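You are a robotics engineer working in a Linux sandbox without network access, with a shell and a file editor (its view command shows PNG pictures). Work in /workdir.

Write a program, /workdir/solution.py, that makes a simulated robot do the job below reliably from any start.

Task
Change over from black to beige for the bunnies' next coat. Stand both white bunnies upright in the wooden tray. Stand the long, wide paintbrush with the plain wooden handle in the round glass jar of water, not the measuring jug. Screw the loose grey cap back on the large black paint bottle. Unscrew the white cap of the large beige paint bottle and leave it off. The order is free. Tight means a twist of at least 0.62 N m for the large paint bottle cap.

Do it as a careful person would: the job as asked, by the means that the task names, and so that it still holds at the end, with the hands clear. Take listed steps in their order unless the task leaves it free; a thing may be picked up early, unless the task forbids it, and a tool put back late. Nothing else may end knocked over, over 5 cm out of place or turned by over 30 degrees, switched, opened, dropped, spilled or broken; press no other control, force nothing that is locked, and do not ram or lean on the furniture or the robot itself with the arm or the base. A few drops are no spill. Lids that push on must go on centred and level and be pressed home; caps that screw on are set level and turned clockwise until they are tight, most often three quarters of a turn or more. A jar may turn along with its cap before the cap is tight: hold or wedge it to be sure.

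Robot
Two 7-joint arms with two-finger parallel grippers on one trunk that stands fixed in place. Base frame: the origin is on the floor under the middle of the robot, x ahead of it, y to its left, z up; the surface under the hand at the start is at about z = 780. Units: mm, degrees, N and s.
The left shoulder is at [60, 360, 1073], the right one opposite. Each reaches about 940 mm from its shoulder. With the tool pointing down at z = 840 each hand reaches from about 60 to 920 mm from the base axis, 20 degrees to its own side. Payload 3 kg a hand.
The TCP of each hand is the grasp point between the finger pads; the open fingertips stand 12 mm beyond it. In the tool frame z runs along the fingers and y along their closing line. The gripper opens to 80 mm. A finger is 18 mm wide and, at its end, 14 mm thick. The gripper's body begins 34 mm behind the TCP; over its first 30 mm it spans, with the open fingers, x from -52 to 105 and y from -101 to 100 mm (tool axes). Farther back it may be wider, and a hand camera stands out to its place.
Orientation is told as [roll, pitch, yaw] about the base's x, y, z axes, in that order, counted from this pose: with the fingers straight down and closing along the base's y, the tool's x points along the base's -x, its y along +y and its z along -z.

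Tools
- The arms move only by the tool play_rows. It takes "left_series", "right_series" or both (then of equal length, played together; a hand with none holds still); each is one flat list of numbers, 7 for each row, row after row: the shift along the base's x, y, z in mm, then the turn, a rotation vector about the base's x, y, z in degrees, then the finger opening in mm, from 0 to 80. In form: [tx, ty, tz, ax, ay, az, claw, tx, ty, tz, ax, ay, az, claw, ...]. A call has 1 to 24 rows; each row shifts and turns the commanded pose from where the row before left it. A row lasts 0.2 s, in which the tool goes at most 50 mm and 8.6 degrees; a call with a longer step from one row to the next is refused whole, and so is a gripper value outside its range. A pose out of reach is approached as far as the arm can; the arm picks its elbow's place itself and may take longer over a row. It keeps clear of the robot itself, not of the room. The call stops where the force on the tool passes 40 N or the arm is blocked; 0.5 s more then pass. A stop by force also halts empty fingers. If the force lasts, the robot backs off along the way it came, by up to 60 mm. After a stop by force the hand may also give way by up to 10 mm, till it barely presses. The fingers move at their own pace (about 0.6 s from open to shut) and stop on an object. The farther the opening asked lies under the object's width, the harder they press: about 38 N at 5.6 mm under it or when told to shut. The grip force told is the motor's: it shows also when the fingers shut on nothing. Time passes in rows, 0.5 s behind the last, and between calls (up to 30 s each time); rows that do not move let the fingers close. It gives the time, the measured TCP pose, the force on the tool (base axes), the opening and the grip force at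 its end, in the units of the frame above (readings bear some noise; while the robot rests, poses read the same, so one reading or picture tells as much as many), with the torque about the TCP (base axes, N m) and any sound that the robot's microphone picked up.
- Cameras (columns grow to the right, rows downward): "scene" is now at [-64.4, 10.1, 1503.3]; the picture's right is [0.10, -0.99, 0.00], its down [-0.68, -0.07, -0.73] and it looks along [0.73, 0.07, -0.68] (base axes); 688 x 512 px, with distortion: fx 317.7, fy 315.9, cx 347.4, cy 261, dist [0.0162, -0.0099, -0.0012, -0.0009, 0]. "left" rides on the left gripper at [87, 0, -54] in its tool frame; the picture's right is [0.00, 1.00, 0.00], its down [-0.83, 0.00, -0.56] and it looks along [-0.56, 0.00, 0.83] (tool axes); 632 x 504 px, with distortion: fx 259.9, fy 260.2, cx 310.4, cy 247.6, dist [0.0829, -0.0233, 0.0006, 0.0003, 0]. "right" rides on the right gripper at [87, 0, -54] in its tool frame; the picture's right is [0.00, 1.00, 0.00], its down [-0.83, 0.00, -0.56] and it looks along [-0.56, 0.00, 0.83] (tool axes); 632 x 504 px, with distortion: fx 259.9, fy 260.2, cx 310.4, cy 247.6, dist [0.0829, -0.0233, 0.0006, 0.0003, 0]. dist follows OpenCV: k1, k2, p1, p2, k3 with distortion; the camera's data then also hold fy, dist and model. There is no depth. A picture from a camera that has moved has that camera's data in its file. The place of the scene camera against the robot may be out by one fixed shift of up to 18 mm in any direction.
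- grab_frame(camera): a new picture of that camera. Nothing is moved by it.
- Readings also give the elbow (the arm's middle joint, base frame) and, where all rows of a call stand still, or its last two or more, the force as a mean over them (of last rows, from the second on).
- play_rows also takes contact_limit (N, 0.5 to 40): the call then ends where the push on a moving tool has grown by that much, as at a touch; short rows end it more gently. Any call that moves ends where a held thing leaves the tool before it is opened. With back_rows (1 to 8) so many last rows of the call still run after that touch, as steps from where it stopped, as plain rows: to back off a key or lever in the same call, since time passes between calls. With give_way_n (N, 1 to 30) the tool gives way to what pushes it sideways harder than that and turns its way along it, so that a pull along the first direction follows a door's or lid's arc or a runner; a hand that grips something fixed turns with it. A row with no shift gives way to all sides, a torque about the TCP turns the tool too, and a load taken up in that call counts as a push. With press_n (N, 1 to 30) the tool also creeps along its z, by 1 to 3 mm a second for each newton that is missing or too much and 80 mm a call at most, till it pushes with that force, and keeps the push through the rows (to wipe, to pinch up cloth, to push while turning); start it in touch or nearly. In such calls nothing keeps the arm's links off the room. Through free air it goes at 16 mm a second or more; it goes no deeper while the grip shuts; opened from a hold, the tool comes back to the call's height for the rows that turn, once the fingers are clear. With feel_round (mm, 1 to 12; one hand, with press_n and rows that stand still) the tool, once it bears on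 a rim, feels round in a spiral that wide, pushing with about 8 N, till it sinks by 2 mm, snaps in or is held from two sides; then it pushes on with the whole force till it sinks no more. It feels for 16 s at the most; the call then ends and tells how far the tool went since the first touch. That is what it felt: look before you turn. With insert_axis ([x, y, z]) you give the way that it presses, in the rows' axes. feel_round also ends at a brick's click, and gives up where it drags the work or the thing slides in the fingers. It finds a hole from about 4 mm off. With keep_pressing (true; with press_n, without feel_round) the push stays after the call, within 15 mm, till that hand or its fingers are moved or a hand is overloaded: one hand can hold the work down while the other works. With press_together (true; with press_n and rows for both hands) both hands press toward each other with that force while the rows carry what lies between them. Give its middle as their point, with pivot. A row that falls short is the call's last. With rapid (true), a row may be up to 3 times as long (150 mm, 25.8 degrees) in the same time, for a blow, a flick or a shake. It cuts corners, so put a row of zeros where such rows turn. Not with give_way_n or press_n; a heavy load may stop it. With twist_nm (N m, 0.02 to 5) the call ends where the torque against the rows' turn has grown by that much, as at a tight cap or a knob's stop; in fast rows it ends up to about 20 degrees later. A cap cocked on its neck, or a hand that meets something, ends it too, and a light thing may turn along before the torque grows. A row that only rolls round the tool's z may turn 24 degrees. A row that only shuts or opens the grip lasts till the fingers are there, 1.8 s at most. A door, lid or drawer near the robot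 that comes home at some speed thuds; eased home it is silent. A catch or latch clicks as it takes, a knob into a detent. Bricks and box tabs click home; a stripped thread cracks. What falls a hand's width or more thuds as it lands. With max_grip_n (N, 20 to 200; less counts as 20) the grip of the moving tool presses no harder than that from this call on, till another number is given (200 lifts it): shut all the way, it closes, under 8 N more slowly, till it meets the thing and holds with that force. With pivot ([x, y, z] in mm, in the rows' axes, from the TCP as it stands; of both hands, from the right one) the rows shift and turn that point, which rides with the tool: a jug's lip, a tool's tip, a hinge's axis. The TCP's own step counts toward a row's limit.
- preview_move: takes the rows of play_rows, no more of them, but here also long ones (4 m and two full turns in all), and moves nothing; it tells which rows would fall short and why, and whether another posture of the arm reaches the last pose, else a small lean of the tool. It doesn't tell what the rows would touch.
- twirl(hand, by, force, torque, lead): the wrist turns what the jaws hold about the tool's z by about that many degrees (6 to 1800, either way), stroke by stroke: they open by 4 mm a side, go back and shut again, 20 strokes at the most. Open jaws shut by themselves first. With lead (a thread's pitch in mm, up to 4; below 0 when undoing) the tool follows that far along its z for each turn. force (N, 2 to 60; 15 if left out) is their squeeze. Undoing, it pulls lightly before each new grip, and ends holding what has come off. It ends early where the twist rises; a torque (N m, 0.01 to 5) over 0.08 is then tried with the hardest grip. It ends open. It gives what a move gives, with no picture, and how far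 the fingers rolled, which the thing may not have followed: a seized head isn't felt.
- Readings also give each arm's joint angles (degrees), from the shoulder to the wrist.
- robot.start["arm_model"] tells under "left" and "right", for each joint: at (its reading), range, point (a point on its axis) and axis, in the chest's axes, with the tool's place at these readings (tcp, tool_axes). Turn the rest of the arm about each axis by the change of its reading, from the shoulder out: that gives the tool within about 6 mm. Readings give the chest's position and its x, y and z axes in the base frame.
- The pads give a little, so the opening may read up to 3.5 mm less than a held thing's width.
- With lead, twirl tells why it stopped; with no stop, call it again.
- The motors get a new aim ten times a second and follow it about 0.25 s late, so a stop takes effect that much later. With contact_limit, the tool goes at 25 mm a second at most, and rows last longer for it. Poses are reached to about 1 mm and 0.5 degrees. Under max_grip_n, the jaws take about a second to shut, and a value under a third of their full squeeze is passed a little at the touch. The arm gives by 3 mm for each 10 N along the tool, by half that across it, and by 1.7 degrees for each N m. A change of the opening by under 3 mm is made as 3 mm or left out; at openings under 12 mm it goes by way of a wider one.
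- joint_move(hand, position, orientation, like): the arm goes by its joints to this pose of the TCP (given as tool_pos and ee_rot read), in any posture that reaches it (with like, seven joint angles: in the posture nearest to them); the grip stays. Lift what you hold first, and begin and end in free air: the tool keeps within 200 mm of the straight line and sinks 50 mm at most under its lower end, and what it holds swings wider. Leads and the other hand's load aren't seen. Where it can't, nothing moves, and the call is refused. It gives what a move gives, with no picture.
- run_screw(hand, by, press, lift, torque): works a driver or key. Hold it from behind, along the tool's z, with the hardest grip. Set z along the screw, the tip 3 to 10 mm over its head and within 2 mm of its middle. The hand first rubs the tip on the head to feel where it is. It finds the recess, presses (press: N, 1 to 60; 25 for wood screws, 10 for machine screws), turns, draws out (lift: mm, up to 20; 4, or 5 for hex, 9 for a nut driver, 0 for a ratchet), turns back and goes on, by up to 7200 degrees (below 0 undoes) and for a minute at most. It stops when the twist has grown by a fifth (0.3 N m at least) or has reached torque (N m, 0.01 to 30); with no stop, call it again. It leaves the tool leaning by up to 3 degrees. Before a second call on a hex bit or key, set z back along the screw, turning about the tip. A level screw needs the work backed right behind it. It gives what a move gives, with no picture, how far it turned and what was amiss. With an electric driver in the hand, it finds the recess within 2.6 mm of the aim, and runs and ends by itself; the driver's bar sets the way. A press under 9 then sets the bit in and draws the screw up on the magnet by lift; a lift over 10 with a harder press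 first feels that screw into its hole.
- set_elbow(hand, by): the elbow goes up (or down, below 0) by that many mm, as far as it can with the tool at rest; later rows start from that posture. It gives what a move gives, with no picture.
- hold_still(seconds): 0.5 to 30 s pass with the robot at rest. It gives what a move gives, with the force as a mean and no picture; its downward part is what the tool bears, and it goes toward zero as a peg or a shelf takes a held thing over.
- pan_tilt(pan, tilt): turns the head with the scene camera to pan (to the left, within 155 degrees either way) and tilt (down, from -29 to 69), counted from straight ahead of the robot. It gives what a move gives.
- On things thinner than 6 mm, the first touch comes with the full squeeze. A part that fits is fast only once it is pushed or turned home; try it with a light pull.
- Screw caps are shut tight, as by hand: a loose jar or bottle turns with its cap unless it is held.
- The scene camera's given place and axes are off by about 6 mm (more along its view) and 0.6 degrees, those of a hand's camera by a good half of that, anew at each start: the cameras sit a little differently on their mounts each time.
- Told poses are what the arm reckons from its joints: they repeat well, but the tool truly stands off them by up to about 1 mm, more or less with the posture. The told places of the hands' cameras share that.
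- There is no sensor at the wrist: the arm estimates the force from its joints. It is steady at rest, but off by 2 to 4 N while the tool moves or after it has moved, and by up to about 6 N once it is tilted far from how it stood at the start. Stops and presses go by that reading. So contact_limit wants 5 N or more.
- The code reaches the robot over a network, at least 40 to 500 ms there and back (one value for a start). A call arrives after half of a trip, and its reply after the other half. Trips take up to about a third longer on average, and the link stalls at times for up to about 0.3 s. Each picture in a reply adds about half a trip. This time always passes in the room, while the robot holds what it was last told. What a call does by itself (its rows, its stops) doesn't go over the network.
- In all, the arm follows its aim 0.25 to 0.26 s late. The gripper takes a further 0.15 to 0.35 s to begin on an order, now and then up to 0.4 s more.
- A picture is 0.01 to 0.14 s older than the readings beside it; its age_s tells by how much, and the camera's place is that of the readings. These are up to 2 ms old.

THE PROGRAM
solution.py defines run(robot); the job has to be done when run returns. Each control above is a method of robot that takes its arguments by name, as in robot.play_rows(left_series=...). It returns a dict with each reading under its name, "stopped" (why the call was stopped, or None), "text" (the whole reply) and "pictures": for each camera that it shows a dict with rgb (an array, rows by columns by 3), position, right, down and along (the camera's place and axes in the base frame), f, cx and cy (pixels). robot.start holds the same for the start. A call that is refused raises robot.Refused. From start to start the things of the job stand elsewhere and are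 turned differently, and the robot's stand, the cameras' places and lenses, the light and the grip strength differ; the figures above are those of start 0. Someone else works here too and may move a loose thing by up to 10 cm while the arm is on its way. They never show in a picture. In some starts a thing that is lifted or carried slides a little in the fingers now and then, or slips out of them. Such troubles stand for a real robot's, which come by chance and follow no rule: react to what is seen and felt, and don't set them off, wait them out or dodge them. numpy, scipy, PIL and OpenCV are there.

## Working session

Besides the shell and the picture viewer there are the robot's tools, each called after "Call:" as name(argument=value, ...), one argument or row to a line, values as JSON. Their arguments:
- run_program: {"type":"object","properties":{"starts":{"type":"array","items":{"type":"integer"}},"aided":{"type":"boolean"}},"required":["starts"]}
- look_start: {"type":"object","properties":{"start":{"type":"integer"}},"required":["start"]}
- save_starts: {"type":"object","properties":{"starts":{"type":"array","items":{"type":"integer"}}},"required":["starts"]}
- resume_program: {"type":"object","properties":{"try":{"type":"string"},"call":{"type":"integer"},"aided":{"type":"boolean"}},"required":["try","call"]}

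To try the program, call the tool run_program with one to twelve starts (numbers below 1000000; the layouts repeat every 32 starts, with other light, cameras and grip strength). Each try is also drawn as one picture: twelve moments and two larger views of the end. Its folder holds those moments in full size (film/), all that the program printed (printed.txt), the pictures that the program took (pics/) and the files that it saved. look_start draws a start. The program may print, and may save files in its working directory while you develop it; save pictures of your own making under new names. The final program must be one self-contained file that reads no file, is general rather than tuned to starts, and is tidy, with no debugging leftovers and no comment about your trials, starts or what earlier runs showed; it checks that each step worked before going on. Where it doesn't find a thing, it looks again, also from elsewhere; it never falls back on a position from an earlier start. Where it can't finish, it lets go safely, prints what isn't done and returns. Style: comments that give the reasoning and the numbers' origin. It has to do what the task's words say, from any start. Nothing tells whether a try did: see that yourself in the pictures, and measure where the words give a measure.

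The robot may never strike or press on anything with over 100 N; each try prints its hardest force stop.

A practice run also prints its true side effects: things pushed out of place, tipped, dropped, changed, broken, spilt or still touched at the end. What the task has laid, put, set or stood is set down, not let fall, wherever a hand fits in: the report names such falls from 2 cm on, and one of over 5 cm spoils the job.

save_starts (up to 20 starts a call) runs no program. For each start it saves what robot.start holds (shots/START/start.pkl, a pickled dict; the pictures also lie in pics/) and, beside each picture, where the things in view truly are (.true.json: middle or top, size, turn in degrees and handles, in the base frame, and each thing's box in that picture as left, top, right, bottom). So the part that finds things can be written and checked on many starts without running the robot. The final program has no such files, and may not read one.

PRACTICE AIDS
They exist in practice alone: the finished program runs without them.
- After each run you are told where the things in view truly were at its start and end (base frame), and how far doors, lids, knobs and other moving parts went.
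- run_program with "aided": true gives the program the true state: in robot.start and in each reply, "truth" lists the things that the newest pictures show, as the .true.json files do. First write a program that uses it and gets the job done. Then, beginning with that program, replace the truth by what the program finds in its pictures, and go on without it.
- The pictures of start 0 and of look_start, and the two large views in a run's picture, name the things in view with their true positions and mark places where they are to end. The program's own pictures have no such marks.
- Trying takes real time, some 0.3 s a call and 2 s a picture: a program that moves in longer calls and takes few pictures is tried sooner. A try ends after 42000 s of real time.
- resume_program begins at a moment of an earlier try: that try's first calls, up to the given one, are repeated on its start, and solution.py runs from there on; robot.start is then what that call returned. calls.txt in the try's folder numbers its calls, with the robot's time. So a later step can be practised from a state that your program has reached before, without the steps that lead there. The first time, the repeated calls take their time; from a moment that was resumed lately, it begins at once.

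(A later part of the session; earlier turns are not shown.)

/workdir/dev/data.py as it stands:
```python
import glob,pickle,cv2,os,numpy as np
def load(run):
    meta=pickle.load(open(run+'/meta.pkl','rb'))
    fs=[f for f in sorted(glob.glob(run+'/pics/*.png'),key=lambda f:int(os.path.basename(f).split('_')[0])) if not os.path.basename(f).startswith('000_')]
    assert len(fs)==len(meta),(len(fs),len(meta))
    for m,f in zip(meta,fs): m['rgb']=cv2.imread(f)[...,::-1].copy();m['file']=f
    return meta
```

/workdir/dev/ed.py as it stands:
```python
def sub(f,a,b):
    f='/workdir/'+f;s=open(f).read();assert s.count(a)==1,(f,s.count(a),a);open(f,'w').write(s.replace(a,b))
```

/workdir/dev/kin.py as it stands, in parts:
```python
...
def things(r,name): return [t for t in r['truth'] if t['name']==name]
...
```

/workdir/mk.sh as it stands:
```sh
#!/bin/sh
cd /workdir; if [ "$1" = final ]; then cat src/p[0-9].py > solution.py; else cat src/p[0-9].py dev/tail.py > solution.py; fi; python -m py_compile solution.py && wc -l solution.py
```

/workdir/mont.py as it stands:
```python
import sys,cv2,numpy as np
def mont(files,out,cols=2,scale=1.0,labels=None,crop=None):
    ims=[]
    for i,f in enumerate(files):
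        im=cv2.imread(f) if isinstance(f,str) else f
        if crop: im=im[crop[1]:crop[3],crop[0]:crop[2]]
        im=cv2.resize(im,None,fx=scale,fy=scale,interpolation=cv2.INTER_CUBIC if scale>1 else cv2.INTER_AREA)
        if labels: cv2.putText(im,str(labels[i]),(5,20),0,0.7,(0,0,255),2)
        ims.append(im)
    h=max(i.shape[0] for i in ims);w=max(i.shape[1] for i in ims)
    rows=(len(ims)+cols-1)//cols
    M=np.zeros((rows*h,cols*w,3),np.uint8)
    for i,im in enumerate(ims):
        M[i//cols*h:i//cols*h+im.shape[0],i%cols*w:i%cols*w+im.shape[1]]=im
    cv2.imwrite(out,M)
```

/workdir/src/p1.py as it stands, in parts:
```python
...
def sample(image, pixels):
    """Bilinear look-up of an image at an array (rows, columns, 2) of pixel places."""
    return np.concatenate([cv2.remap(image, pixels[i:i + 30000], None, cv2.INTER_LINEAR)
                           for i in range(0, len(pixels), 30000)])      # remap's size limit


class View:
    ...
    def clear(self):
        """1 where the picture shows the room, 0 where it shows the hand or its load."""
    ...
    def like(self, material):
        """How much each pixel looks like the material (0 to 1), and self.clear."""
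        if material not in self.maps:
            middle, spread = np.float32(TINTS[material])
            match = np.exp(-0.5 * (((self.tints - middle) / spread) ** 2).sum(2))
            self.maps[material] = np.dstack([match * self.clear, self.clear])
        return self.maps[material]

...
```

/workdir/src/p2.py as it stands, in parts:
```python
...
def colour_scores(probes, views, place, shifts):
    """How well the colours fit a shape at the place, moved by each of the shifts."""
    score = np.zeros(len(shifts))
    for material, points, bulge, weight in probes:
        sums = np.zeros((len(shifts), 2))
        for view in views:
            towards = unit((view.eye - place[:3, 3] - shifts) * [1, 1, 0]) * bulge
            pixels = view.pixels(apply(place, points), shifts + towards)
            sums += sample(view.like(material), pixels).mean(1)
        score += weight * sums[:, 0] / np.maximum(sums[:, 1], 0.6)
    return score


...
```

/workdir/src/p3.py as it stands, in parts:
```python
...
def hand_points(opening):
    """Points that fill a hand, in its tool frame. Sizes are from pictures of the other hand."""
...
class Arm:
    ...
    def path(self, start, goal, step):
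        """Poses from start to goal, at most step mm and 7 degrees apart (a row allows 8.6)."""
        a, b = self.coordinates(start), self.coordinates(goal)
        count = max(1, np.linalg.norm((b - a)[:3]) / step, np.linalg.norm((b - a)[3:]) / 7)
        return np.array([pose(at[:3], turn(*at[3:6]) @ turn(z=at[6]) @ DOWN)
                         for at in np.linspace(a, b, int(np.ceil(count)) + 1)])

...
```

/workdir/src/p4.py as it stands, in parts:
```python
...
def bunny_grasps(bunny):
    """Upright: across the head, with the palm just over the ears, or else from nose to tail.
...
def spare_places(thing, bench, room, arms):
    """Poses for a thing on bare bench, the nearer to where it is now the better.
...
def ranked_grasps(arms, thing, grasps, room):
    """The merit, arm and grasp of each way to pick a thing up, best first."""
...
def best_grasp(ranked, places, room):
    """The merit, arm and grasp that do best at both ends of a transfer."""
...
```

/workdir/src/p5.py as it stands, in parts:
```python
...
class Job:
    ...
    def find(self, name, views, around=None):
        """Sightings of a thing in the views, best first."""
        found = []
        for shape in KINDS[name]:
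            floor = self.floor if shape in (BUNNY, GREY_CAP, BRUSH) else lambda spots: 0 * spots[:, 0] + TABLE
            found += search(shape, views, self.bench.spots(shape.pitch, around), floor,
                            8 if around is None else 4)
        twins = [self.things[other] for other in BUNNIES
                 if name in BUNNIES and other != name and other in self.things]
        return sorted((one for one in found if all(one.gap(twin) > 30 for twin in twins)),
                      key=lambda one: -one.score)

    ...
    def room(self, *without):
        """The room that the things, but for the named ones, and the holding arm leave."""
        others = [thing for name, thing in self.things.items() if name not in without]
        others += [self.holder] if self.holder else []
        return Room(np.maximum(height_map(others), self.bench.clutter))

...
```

Call:
run_program(
  starts=[65,75,76,78,80,82,83,84,87,88,91,92],
  aided=true,
)

```text
start 65: the simulator could not run this start; take another

start 75: the simulator could not run this start; take another

start 76: the simulator could not run this start; take another

start 78: the simulator could not run this start; take another

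start 80: the simulator could not run this start; take another

start 82: the simulator could not run this start; take another

start 83: the simulator could not run this start; take another

start 84: the program did not end by itself; ended at 36 s after 21 calls; force stops 0; side effects: none; picture: runs/022_start84/film.png
truly, at the start (base frame, mm): bunny figurine middle [767.0, 132.0, 810.0], turned 39.0 degrees; wooden tray top [418.0, 332.0, 785.0], turned 105.0 degrees; bunny figurine middle [609.0, 139.0, 810.0], turned -125.0 degrees; wide flat paintbrush middle [635.0, -306.0, 785.0], turned 82.0 degrees; rinse jar middle [486.0, -480.0, 828.0], turned -101.0 degrees; large paint bottle middle [677.0, -98.0, 851.0], turned -112.0 degrees; large paint bottle middle [385.0, -171.0, 851.0], turned 1.0 degrees; large paint bottle cap middle [385.0, -171.0, 919.0], turned 1.0 degrees; lower palette sheet middle [727.0, 90.0, 780.0], its own corners [[605.0, 226.0, 783.0], [618.0, -39.0, 781.0], [842.0, -41.0, 780.0], [835.0, 239.0, 786.0]], 100% lying open; upper palette sheet middle [731.0, 83.0, 781.0], its own corners [[604.0, 220.0, 783.0], [635.0, -63.0, 787.0], [849.0, -54.0, 785.0], [834.0, 238.0, 787.0]], 100% lying open; wooden tray middle [418.0, 332.0, 791.0], turned 105.0 degrees; banding wheel plate middle [700.0, 445.0, 820.0], turned to 0.0 degrees (shut 0.0, open 360.0); large paint bottle cap middle [520.0, -200.0, 792.0], turned -90.0 degrees; banding wheel middle [700.0, 445.0, 797.0], turned -90.0 degrees; paint cup middle [725.0, -320.0, 798.0], turned -90.0 degrees; paint cup middle [745.0, -245.0, 798.0], turned -90.0 degrees
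truly, at the end (base frame, mm): bunny figurine middle [767.0, 132.0, 810.0], turned 39.0 degrees; wooden tray top [418.0, 332.0, 785.0], turned 105.0 degrees; bunny figurine middle [609.0, 139.0, 810.0], turned -125.0 degrees; wide flat paintbrush middle [635.0, -306.0, 785.0], turned 82.0 degrees; rinse jar middle [486.0, -480.0, 828.0], turned -101.0 degrees; large paint bottle middle [677.0, -98.0, 851.0], turned -112.0 degrees; large paint bottle middle [385.0, -171.0, 851.0], turned 1.0 degrees; wooden tray middle [418.0, 332.0, 791.0], turned 105.0 degrees; large paint bottle cap middle [385.0, -171.0, 919.0], turned 1.0 degrees; banding wheel plate middle [700.0, 445.0, 820.0], turned to 0.0 degrees (shut 0.0, open 360.0); banding wheel middle [700.0, 445.0, 797.0], turned -90.0 degrees; large paint bottle cap middle [520.0, -200.0, 792.0], turned -90.0 degrees; cleaning rag middle [683.0, -637.0, 781.0], its own corners [[591.0, -558.0, 781.0], [603.0, -725.0, 781.0], [770.0, -714.0, 783.0], [758.0, -547.0, 781.0]], 100% lying open; craft dryer middle [730.0, 644.0, 809.0], turned -135.0 degrees
truly, parts that move: banding wheel plate turns from 0 (shut) to 360 (open) degrees: 0 at the start, 0 to 0 on the way, 0 at the end

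start 87: the program did not end by itself; ended at 35 s after 21 calls; force stops 0; side effects: none; picture: runs/022_start87/film.png
truly, at the start (base frame, mm): bunny figurine middle [510.0, 167.0, 810.0], turned 47.0 degrees; wooden tray top [369.0, 371.0, 785.0], turned -172.0 degrees; bunny figurine middle [623.0, 82.0, 810.0], turned 108.0 degrees; wide flat paintbrush middle [535.0, -306.0, 785.0], turned 82.0 degrees; rinse jar middle [345.0, -420.0, 828.0], turned 144.0 degrees; large paint bottle middle [577.0, -98.0, 851.0], turned -112.0 degrees; large paint bottle middle [376.0, -72.0, 851.0], turned -49.0 degrees; lower palette sheet middle [627.0, 90.0, 780.0], its own corners [[505.0, 226.0, 783.0], [518.0, -39.0, 781.0], [742.0, -41.0, 780.0], [735.0, 239.0, 786.0]], 100% lying open; upper palette sheet middle [631.0, 83.0, 781.0], its own corners [[505.0, 220.0, 782.0], [535.0, -63.0, 787.0], [749.0, -55.0, 785.0], [734.0, 238.0, 787.0]], 100% lying open; large paint bottle cap middle [376.0, -72.0, 919.0], turned -49.0 degrees; paint cup middle [625.0, -320.0, 798.0], turned -90.0 degrees; paint cup middle [645.0, -245.0, 798.0], turned -90.0 degrees; small paint bottle cap middle [810.0, -365.0, 865.0], turned -76.0 degrees; paint cup middle [663.0, -168.0, 798.0], turned -90.0 degrees; large paint bottle cap middle [420.0, -200.0, 792.0], turned -90.0 degrees; small paint bottle cap middle [818.0, -433.0, 865.0], turned -91.0 degrees
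truly, at the end (base frame, mm): bunny figurine middle [510.0, 167.0, 810.0], turned 47.0 degrees; wooden tray top [369.0, 371.0, 785.0], turned -172.0 degrees; bunny figurine middle [623.0, 82.0, 810.0], turned 108.0 degrees; wide flat paintbrush middle [535.0, -306.0, 785.0], turned 82.0 degrees; rinse jar middle [345.0, -420.0, 828.0], turned 144.0 degrees; large paint bottle middle [577.0, -98.0, 851.0], turned -112.0 degrees; large paint bottle middle [376.0, -72.0, 851.0], turned -49.0 degrees; wooden tray middle [369.0, 371.0, 791.0], turned -172.0 degrees; banding wheel plate middle [600.0, 445.0, 820.0], turned to 0.0 degrees (shut 0.0, open 360.0); banding wheel middle [600.0, 445.0, 797.0], turned -90.0 degrees; cleaning rag middle [583.0, -637.0, 781.0], its own corners [[491.0, -558.0, 781.0], [503.0, -725.0, 781.0], [670.0, -714.0, 783.0], [658.0, -547.0, 781.0]], 100% lying open; craft dryer middle [630.0, 644.0, 809.0], turned -135.0 degrees; paint cup middle [625.0, -320.0, 798.0], turned -90.0 degrees; fine paintbrush middle [753.0, -579.0, 862.0], turned 153.0 degrees; large paint bottle cap middle [420.0, -200.0, 792.0], turned -90.0 degrees; small flat paintbrush middle [772.0, -599.0, 866.0], turned -98.0 degrees
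truly, parts that move: banding wheel plate turns from 0 (shut) to 360 (open) degrees: 0 at the start, 0 to 0 on the way, 0 at the end; craft dryer switch slides from 0 (shut) to 12 (open) mm: 0 at the start, 0 to 0 on the way, 0 at the end

start 88: the simulator could not run this start; take another

start 91: the simulator could not run this start; take another

start 92: the simulator could not run this start; take another
```

```bash
cd /workdir; ls -d runs/022*; for d in runs/022*; do echo == $d; ls $d $d/pics | tr '\n' ' '; cat $d/printed.txt; tail -3 $d/calls.txt | cut -c1-200; tail -3 $d/log.txt; done 2>&1 | head -60; free -g; df -h /workdir /tmp; nproc; du -sh runs shots dev
```

```text
runs/022_start65
runs/022_start75
runs/022_start76
runs/022_start78
runs/022_start80
runs/022_start82
runs/022_start83
runs/022_start84
runs/022_start87
runs/022_start88
runs/022_start91
runs/022_start92
== runs/022_start65
runs/022_start65: log.txt meta.pkl pics printed.txt solution.py  runs/022_start65/pics: 000_left.json 000_left.png 000_right.json 000_right.png 000_scene.json 000_scene.png 006_left.json 006_left.png 008_left.json 008_left.png 011_left.json 011_left.png 013_left.json 013_left.png 017_right.json 017_right.png 019_right.json 019_right.png 022_right.json 022_right.png 025_right.json 025_right.png tail: cannot open 'runs/022_start65/calls.txt' for reading: No such file or directory
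  35.8   find grey cap v0+8 GREY_CAP(469 -252 780 y0 r0 c0.88 e0.83) err -0.8 -1.5
  35.8   find black bottle v0+8 BLACK_OPEN(626 -149 780 y0 r0 c0.75 e1.25) err -0.5 -1.0 BLACK_CAPPED(626 -149 780 y0 r0 c0.43 e0.73) err -0.8 -0.8
  35.8   find beige bottle v0+8 BEIGE_CAPPED(338 21 780 y0 r0 c0.88 e1.13) err -0.5 -0.8 BEIGE_OPEN(338 21 780 y0 r0 c0.50 e0.87) err -0.5 -0.8
== runs/022_start75
runs/022_start75: log.txt meta.pkl pics printed.txt solution.py  runs/022_start75/pics: 000_left.json 000_left.png 000_right.json 000_right.png 000_scene.json 000_scene.png 007_left.json 007_left.png 010_left.json 010_left.png 012_left.json 012_left.png 015_left.json 015_left.png 019_right.json 019_right.png 021_right.json 021_right.png 024_right.json 024_right.png 026_right.json 026_right.png tail: cannot open 'runs/022_start75/calls.txt' for reading: No such file or directory
  38.5   find black bottle v0+8 BLACK_OPEN(727 2 780 y0 r0 c1.01 e1.51) err 0.0 0.2 BLACK_CAPPED(727 2 780 y0 r0 c0.65 e0.98) err -0.2 0.2
  38.5   find beige bottle v0+8 BEIGE_CAPPED(513 -27 780 y0 r0 c0.71 e1.11) err -0.2 0.0 BEIGE_OPEN(512 -27 780 y0 r0 c0.44 e0.97) err -0.5 0.0
  38.5   find first bunny v0+8 BUNNY(734 132 780 y-2 r0 c0.55 e0.53) err -2.0 0.5 BUNNY(838 209 780 y32 r0 c0.55 e0.52) err -2.2 0.2
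== runs/022_start76
runs/022_start76: log.txt meta.pkl pics printed.txt solution.py  runs/022_start76/pics: 000_left.json 000_left.png 000_right.json 000_right.png 000_scene.json 000_scene.png 006_left.json 006_left.png 009_left.json 009_left.png 011_left.json 011_left.png 014_left.json 014_left.png 018_right.json 018_right.png 020_right.json 020_right.png 023_right.json 023_right.png 025_right.json 025_right.png tail: cannot open 'runs/022_start76/calls.txt' for reading: No such file or directory
  38.1   find black bottle v0+8 BLACK_OPEN(576 -148 780 y0 r0 c0.75 e1.41) err -0.8 0.5 BLACK_CAPPED(577 -148 780 y0 r0 c0.39 e0.81) err -0.2 0.2
  38.1   find beige bottle v0+8 BEIGE_CAPPED(333 -18 780 y0 r0 c0.94 e0.85) err -0.8 0.5 BEIGE_OPEN(334 -19 780 y0 r0 c0.59 e0.69) err -0.2 -0.2
  38.1   find first bunny v0+8 BUNNY(582 -27 780 y36 r0 c0.63 e0.57) err -1.5 0.0 BUNNY(538 136 780 y191 r0 c0.60 e0.55) err 0.2 -0.5
== runs/022_start78
runs/022_start78: log.txt meta.pkl pics printed.txt solution.py  runs/022_start78/pics: 000_left.json 000_left.png 000_right.json 000_right.png 000_scene.json 000_scene.png 006_left.json 006_left.png 008_left.json 008_left.png 011_left.json 011_left.png 013_left.json 013_left.png 017_right.json 017_right.png 019_right.json 019_right.png 022_right.json 022_right.png 024_right.json 024_right.png tail: cannot open 'runs/022_start78/calls.txt' for reading: No such file or directory
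  33.5   find grey cap v0+8 GREY_CAP(520 -200 780 y0 r0 c0.91 e0.93) err 0.5 0.2
  33.5   find black bottle v0+8 BLACK_OPEN(678 -98 780 y0 r0 c0.98 e1.52) err 0.8 0.5 BLACK_CAPPED(678 -97 780 y0 r0 c0.61 e0.94) err 1.0 0.8
  33.5   find beige bottle v0+8 BEIGE_CAPPED(378 106 780 y0 r0 c0.84 e1.04) err 0.2 -0.2 BEIGE_OPEN(378 106 780 y0 r0 c0.45 e0.84) err 0.2 -0.2
== runs/022_start80
runs/022_start80: log.txt meta.pkl pics printed.txt solution.py  runs/022_start80/pics: 000_left.json 000_left.png 000_right.json 000_right.png 000_scene.json 000_scene.png 007_left.json 007_left.png 011_left.json 011_left.png 013_left.json 013_left.png 016_left.json 016_left.png 020_right.json 020_right.png 023_right.json 023_right.png 026_right.json 026_right.png 029_right.json 029_right.png tail: cannot open 'runs/022_start80/calls.txt' for reading: No such file or directory
  43.9   find grey cap v0+8 GREY_CAP(470 -50 780 y0 r0 c0.86 e0.87) err -0.5 -0.2
  43.9   find black bottle v0+8 BLACK_OPEN(627 53 780 y0 r0 c0.94 e1.46) err 0.0 0.8 BLACK_CAPPED(627 53 780 y0 r0 c0.58 e0.87) err -0.2 0.8
  43.9   find beige bottle v0+8 BEIGE_CAPPED(430 286 780 y0 r0 c0.63 e1.07) err -0.5 0.5 BEIGE_OPEN(430 286 780 y0 r0 c0.27 e0.98) err -0.5 0.5
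== runs/022_start82
runs/022_start82: log.txt meta.pkl pics printed.txt solution.py  runs/022_start82/pics: 000_left.json 000_left.png 000_right.json 000_right.png 000_scene.json 000_scene.png 007_left.json 007_left.png 010_left.json 010_left.png 012_left.json 012_left.png 015_left.json 015_left.png 019_right.json 019_right.png 021_right.json 021_right.png 024_right.json 024_right.png 026_right.json 026_right.png tail: cannot open 'runs/022_start82/calls.txt' for reading: No such file or directory
  37.0   find black bottle v0+8 BLACK_OPEN(577 -148 780 y0 r0 c0.80 e1.44) err 0.0 0.0 BLACK_CAPPED(577 -148 780 y0 r0 c0.45 e0.79) err 0.2 -0.2
  37.0   find beige bottle v0+8 BEIGE_CAPPED(334 11 780 y0 r0 c0.76 e1.05) err -0.5 -0.2 BEIGE_OPEN(334 11 780 y0 r0 c0.40 e0.84) err -0.8 0.0
  37.0   find first bunny v0+8 BUNNY(630 6 780 y139 r0 c0.69 e0.59) err -0.2 -0.8 BUNNY(691 151 780 y9 r0 c0.55 e0.57) err -2.0 1.8
== runs/022_start83
runs/022_start83: log.txt meta.pkl pics printed.txt solution.py  runs/022_start83/pics: 000_left.json 000_left.png 000_right.json 000_right.png 000_scene.json 000_scene.png 006_left.json 006_left.png 008_left.json 008_left.png 011_left.json 011_left.png 013_left.json 013_left.png 017_right.json 017_right.png 019_right.json 019_right.png 022_right.json 022_right.png 025_right.json 025_right.png tail: cannot open 'runs/022_start83/calls.txt' for reading: No such file or directory
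  35.5   find grey cap v0+8 GREY_CAP(519 -200 780 y0 r0 c0.89 e0.83) err -1.2 0.5
  35.5   find black bottle v0+8 BLACK_OPEN(676 -98 780 y0 r0 c0.97 e1.40) err -0.5 0.2 BLACK_CAPPED(676 -98 780 y0 r0 c0.62 e0.86) err -0.5 0.5
  35.5   find beige bottle v0+8 BEIGE_CAPPED(372 -140 780 y0 r0 c0.54 e0.87) err -0.8 0.5 BEIGE_CAPPED(349 489 780 y0 r0 c0.34 e0.28) err -24.2 629.2
== runs/022_start84
runs/022_start84: calls.txt film film.png log.txt meta.pkl pics printed.txt solution.py  runs/022_start84/pics: 000_left.json 000_left.png 000_right.json 000_right.png 000_scene.json 000_scene.png 006_left.json 006_left.png 008_left.json 008_left.png 011_left.json 011_left.png 013_left.json 013_left.png 017_right.json 017_right.png 019_right.json 019_right.png 022_right.json 022_right.png 025_right.json 025_right.png 19 32.1 s play_rows
20 32.2 s grab_frame
21 35.5 s play_rows
  35.5   find grey cap v0+8 GREY_CAP(520 -200 780 y0 r0 c0.85 e0.70) err 0.5 -0.5
  35.5   find black bottle v0+8 BLACK_OPEN(678 -97 780 y0 r0 c1.03 e1.47) err 0.8 0.8 BLACK_CAPPED(678 -97 780 y0 r0 c0.64 e0.91) err 1.0 1.0
  35.5   find beige bottle v0+8 BEIGE_CAPPED(386 -171 780 y0 r0 c0.51 e0.65) err 0.8 0.2 BEIGE_CAPPED(872 292 780 y0 r0 c0.35 e0.34) err 194.5 390.5
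== runs/022_start87
runs/022_start87: calls.txt film film.png log.txt meta.pkl pics printed.txt solution.py  runs/022_start87/pics: 000_left.json 000_left.png 000_right.json 000_right.png 000_scene.json 000_scene.png 006_left.json 006_left.png 008_left.json 008_left.png 011_left.json 011_left.png 013_left.json 013_left.png 017_right.json 017_right.png 019_right.json 019_right.png 022_right.json 022_right.png 024_right.json 024_right.png 19 32.0 s play_rows
20 32.1 s grab_frame
21 35.4 s play_rows
  35.4   find black bottle v0+8 BLACK_OPEN(576 -98 780 y0 r0 c0.84 e1.45) err -0.5 0.0 BLACK_CAPPED(576 -98 780 y0 r0 c0.52 e0.90) err -0.5 0.0
  35.4   find beige bottle v0+8 BEIGE_CAPPED(375 -72 780 y0 r0 c0.68 e1.08) err -0.8 -0.2 BEIGE_OPEN(375 -72 780 y0 r0 c0.30 e0.97) err -0.8 -0.2
  35.4   find first bunny v0+8 BUNNY(622 81 780 y114 r0 c0.63 e0.60) err -1.2 -0.8 BUNNY(509 166 780 y50 r0 c0.58 e0.59) err -1.2 -1.0
== runs/022_start88
runs/022_start88: log.txt meta.pkl pics printed.txt solution.py  runs/022_start88/pics: 000_left.json 000_left.png 000_right.json 000_right.png 000_scene.json 000_scene.png 006_left.json 006_left.png 008_left.json 008_left.png 011_left.json 011_left.png 013_left.json 013_left.png 017_right.json 017_right.png 019_right.json 019_right.png 022_right.json 022_right.png 024_right.json 024_right.png tail: cannot open 'runs/022_start88/calls.txt' for reading: No such file or directory
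  35.4   find black bottle v0+8 BLACK_OPEN(726 -99 780 y0 r0 c0.88 e1.24) err -1.0 -0.8 BLACK_CAPPED(726 -99 780 y0 r0 c0.53 e0.85) err -0.8 -0.8
  35.4   find beige bottle v0+8 BEIGE_CAPPED(456 -86 780 y0 r0 c0.75 e0.75) err 1.0 1.2 BEIGE_OPEN(456 -86 780 y0 r0 c0.38 e0.71) err 1.0 1.0
  35.4   find first bunny v0+8 BUNNY(700 176 780 y25 r0 c0.63 e0.37) err -0.5 2.2 BUNNY(817 206 780 y331 r0 c0.61 e0.35) err 0.2 3.5
== runs/022_start91
runs/022_start91: log.txt meta.pkl pics printed.txt solution.py  runs/022_start91/pics: 000_left.json 000_left.png 000_right.json 000_right.png 000_scene.json 000_scene.png 006_left.json 006_left.png 009_left.json 009_left.png 011_left.json 011_left.png 014_left.json 014_left.png 018_right.json 018_right.png 020_right.json 020_right.png 023_right.json 023_right.png 025_right.json 025_right.png tail: cannot open 'runs/022_start91/calls.txt' for reading: No such file or directory
  38.3   find grey cap v0+8 GREY_CAP(569 -201 780 y0 r0 c0.83 e0.85) err -1.2 -1.2 GREY_CAP(646 -638 780 y0 r0 c0.36 e0.21) err 76.0 -438.2
  38.3   find black bottle v0+8 BLACK_OPEN(726 -100 780 y0 r0 c0.92 e1.41) err -0.5 -1.8 BLACK_CAPPED(726 -100 780 y0 r0 c0.57 e1.00) err -0.5 -1.5
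  38.3   find beige bottle v0+8 BEIGE_CAPPED(538 -39 780 y0 r0 c0.83 e1.11) err -0.8 -1.0 BEIGE_OPEN(538 -39 780 y0 r0 c0.52 e1.06) err -1.0 -1.0
== runs/022_start92
               total        used        free      shared  buff/cache   available
Mem:               3           0           3           0           0           3
Swap:              0           0           0
Filesystem      Size  Used Avail Use% Mounted on
/dev/vda        252G  2.6G   79G   4% /
/dev/vda        252G  2.6G   79G   4% /
2
992M	runs
133M	shots
16M	dev
```

```bash
ps aux --sort=-rss | head -8 | cut -c1-200
```

```text
USER       PID %CPU %MEM    VSZ   RSS TTY      STAT START   TIME COMMAND
root         1  0.4  0.3  65716 13732 ?        S<Ll Jan03   0:37 /process_api --firecracker-init --addr 0.0.0.0:2024 --max-ws-buffer-size 32768 --block-local-connections --log-vsock-port 5002 --contro
agent    22402  0.0  0.1   7112  4240 ?        R    00:14   0:00 ps aux --sort=-rss
agent    22404  0.0  0.0   7696  3356 ?        S    00:14   0:00 cut -c1-200
agent      947  0.0  0.0   5880  3312 ?        Ss   Jan03   0:00 bash /dev/fd/3
agent    22403  0.0  0.0   7696  3284 ?        S    00:14   0:00 head -8
agent    22399  0.0  0.0   5880  3088 ?        S    00:14   0:00 bash /dev/fd/3
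```

```bash
cd /workdir/dev && free -m; dmesg 2>/dev/null | tail -5; cat lib.py | head -50; cat world.py
```

```text
               total        used        free      shared  buff/cache   available
Mem:            3984         263        3818          13          52        3720
Swap:              0           0           0
import sys,glob,pickle,os,time
sys.path[:0]=['/workdir/dev','/workdir']
from data import load
from mont import mont
for _f in sorted(glob.glob('/workdir/src/p[0-9].py')): exec(compile(open(_f).read(),_f,'exec'))
np.set_printoptions(precision=2,suppress=True,linewidth=170)
def views(run,cal=True):
    m=load(run);V=[]
    for p in m:
        v=View(p,p['tool'],p['opening']);v.tag=p['tag'];v.cam=p['cam'];v.truth=p['truth'];v.p=p;V.append(v)
    for h in('left','right'):
        f=run+f'/mount_{h}.npy'
        if not os.path.exists(f) or cal=='new': np.save(f,calibrate_mount([v for v in V if v.cam==h][:3]))
        for v in V:
            if v.cam==h and cal: v.mount=np.load(f)
    return V
def truth(V):
    T={}
    for v in V:
        for t in v.truth:
            if 'centre' in t: T[(t['name'],tuple(t['centre']))]=t
    g=lambda n:[t for (k,c),t in T.items() if k==n]
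    o={'bunnies':g('bunny figurine'),'jar':g('rinse jar')[0],'brush':g('wide flat paintbrush')[0],'tray':g('wooden tray')[0]}
    caps=sorted(g('large paint bottle cap'),key=lambda t:t['centre'][2]);o['cap']=caps[0]
    b=sorted(g('large paint bottle'),key=lambda t:np.hypot(*np.subtract(t['centre'],caps[-1]['centre'])[:2]));o['beige'],o['black']=b[0],b[-1]
    return o
RUNS=sorted(glob.glob('/workdir/runs/010_*'))
def warp(v,o,a,b,w,h,img=None):
    i,j=np.meshgrid(np.arange(w),np.arange(h));P=np.array(o)+i[...,None]*np.array(a)+j[...,None]*np.array(b)
    uv=v.pixels(P.reshape(-1,3))[0].reshape(h,w,2)
    return cv2.remap(v.rgb if img is None else img,uv,None,cv2.INTER_CUBIC)
class Run:
    """lazy views of a full run"""
    def __init__(s,run):
        s.run=run=run if run.startswith('/') else '/workdir/runs/'+run;s.meta=pickle.load(open(run+'/meta.pkl','rb'))
        s.files=[f for f in sorted(glob.glob(run+'/pics/*.png'),key=lambda f:int(os.path.basename(f).split('_')[0])) if not os.path.basename(f).startswith('000_')]
        s.mount={}
        for h in('left','right'):
            f=run+f'/mount_{h}.npy'
            if not os.path.exists(f): np.save(f,calibrate_mount([s[i] for i in [i for i,m in enumerate(s.meta) if m['cam']==h][:4]]))
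            s.mount[h]=np.load(f)
    def __getitem__(s,i):
        if isinstance(i,slice): return [s[k] for k in range(*i.indices(len(s.meta)))]
        p=dict(s.meta[i]);p['rgb']=cv2.imread(s.files[i])[...,::-1].copy()
        v=View(p,p['tool'],p['opening'],s.mount.get(p['cam'],MOUNT),p['load']);v.truth=p['truth'];v.n=i;v.time=p['time'];return v
    def tagged(s,tag): return [i for i,m in enumerate(s.meta) if m['tag']==tag]
def drawn(v,*things,mask=True):
    im=v.rgb[...,::-1].copy()
    if mask: im[v.clear==0]=im[v.clear==0]*[1,.7,.7]
    for t in things:
"""cached surveyed worlds of recorded runs"""
from lib import *
import re
from plan import FakeRobot
NM={id(v):k for k,v in list(globals().items()) if isinstance(v,Shape)}
def world(d):
    n=int(d.split('start')[1]);J=Job(FakeRobot(pickle.load(open('/workdir/shots/%d/start.pkl'%(n%32),'rb'))));f='/workdir/dev/cache/%d.pkl'%n
    if not os.path.exists(f):
        R=Run(d);V=R[0:int(re.search(r'v0\+(\d)',open(R.run+'/log.txt').read())[1])];J.bench=Bench(V)
        for k in KINDS: J.things[k]=J.find(k,V)[0]
        J.bench.note_clutter(J.things.values());os.makedirs('/workdir/dev/cache',exist_ok=True)
        pickle.dump((J.bench.__dict__,{k:(NM[id(s.shape)],s.spot,s.yaw,s.rest) for k,s in J.things.items()}),open(f,'wb'))
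    b,t=pickle.load(open(f,'rb'));J.bench=Bench.__new__(Bench);J.bench.__dict__=b;J.things={k:Sighting(globals()[s[0]],*s[1:]) for k,s in t.items()}
    return J
```

```bash
cd /workdir && python - <<'E'
import sys;sys.path.insert(0,'dev')
from ed import sub
sub('src/p1.py','''        """How much each pixel looks like the material (0 to 1), and self.clear."""''','''        """How much each pixel looks like the material, and self.clear, both from 0 to 255."""''')
sub('src/p1.py','''self.maps[material] = np.dstack([match * self.clear, self.clear])''','''self.maps[material] = np.uint8(255.5 * np.dstack([match * self.clear, self.clear]))''')
sub('src/p2.py','''sums += sample(view.like(material), pixels).mean(1)''','''sums += sample(view.like(material), pixels).mean(1) / 255''')
sub('src/p5.py','''                            8 if around is None else 4)
''','''                            8 if around is None else 4)
        for view in views:
            view.maps.clear()       # they are large, and the next thing needs others
''')
E
cd dev; python mem.py 021_start35
```

```text
start rss 94 peak 94
views rss 110 peak 110
bench rss 169 peak 181
tray rss 169 peak 222 (397.8 267.0 y98 r0 c0.81 e1.41)
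jar rss 170 peak 222 (414.0 -466.5 y0 r0 c0.65 e1.00)
brush rss 170 peak 230 (536.2 -306.5 y81 r0 c1.09 e0.68)
grey cap rss 170 peak 230 (420.2 -201.8 y0 r0 c0.92 e0.87)
black bottle rss 170 peak 237 (577.0 -98.0 y0 r0 c0.91 e1.38)
beige bottle rss 170 peak 247 (448.8 27.8 y0 r0 c0.50 e1.03)
first bunny rss 170 peak 247 (588.8 157.2 y10 r0 c0.68 e0.64)
second bunny rss 170 peak 247 (666.0 -1.0 y-10 r0 c0.62 e0.58)
23.791107005999997
```

```bash
cd /workdir/dev && cat >> mem.py <<'E'
del V,R
print(len(hand_points(80)))
b=J.things['first bunny'];b.rest=1;room=J.room('first bunny')
rk=ranked_grasps(J.arms,b,bunny_grasps(b),room);print(rss())
print(best_grasp(rk,spare_places(b,J.bench,room,J.arms),room)[0],rss())
E
python mem.py 021_start35 | tail -3; cd ..; ./mk.sh; rm -rf runs/022*
```

```text
739
rss 175 peak 244
-22.250594894732327 rss 201 peak 244
1602 solution.py
```

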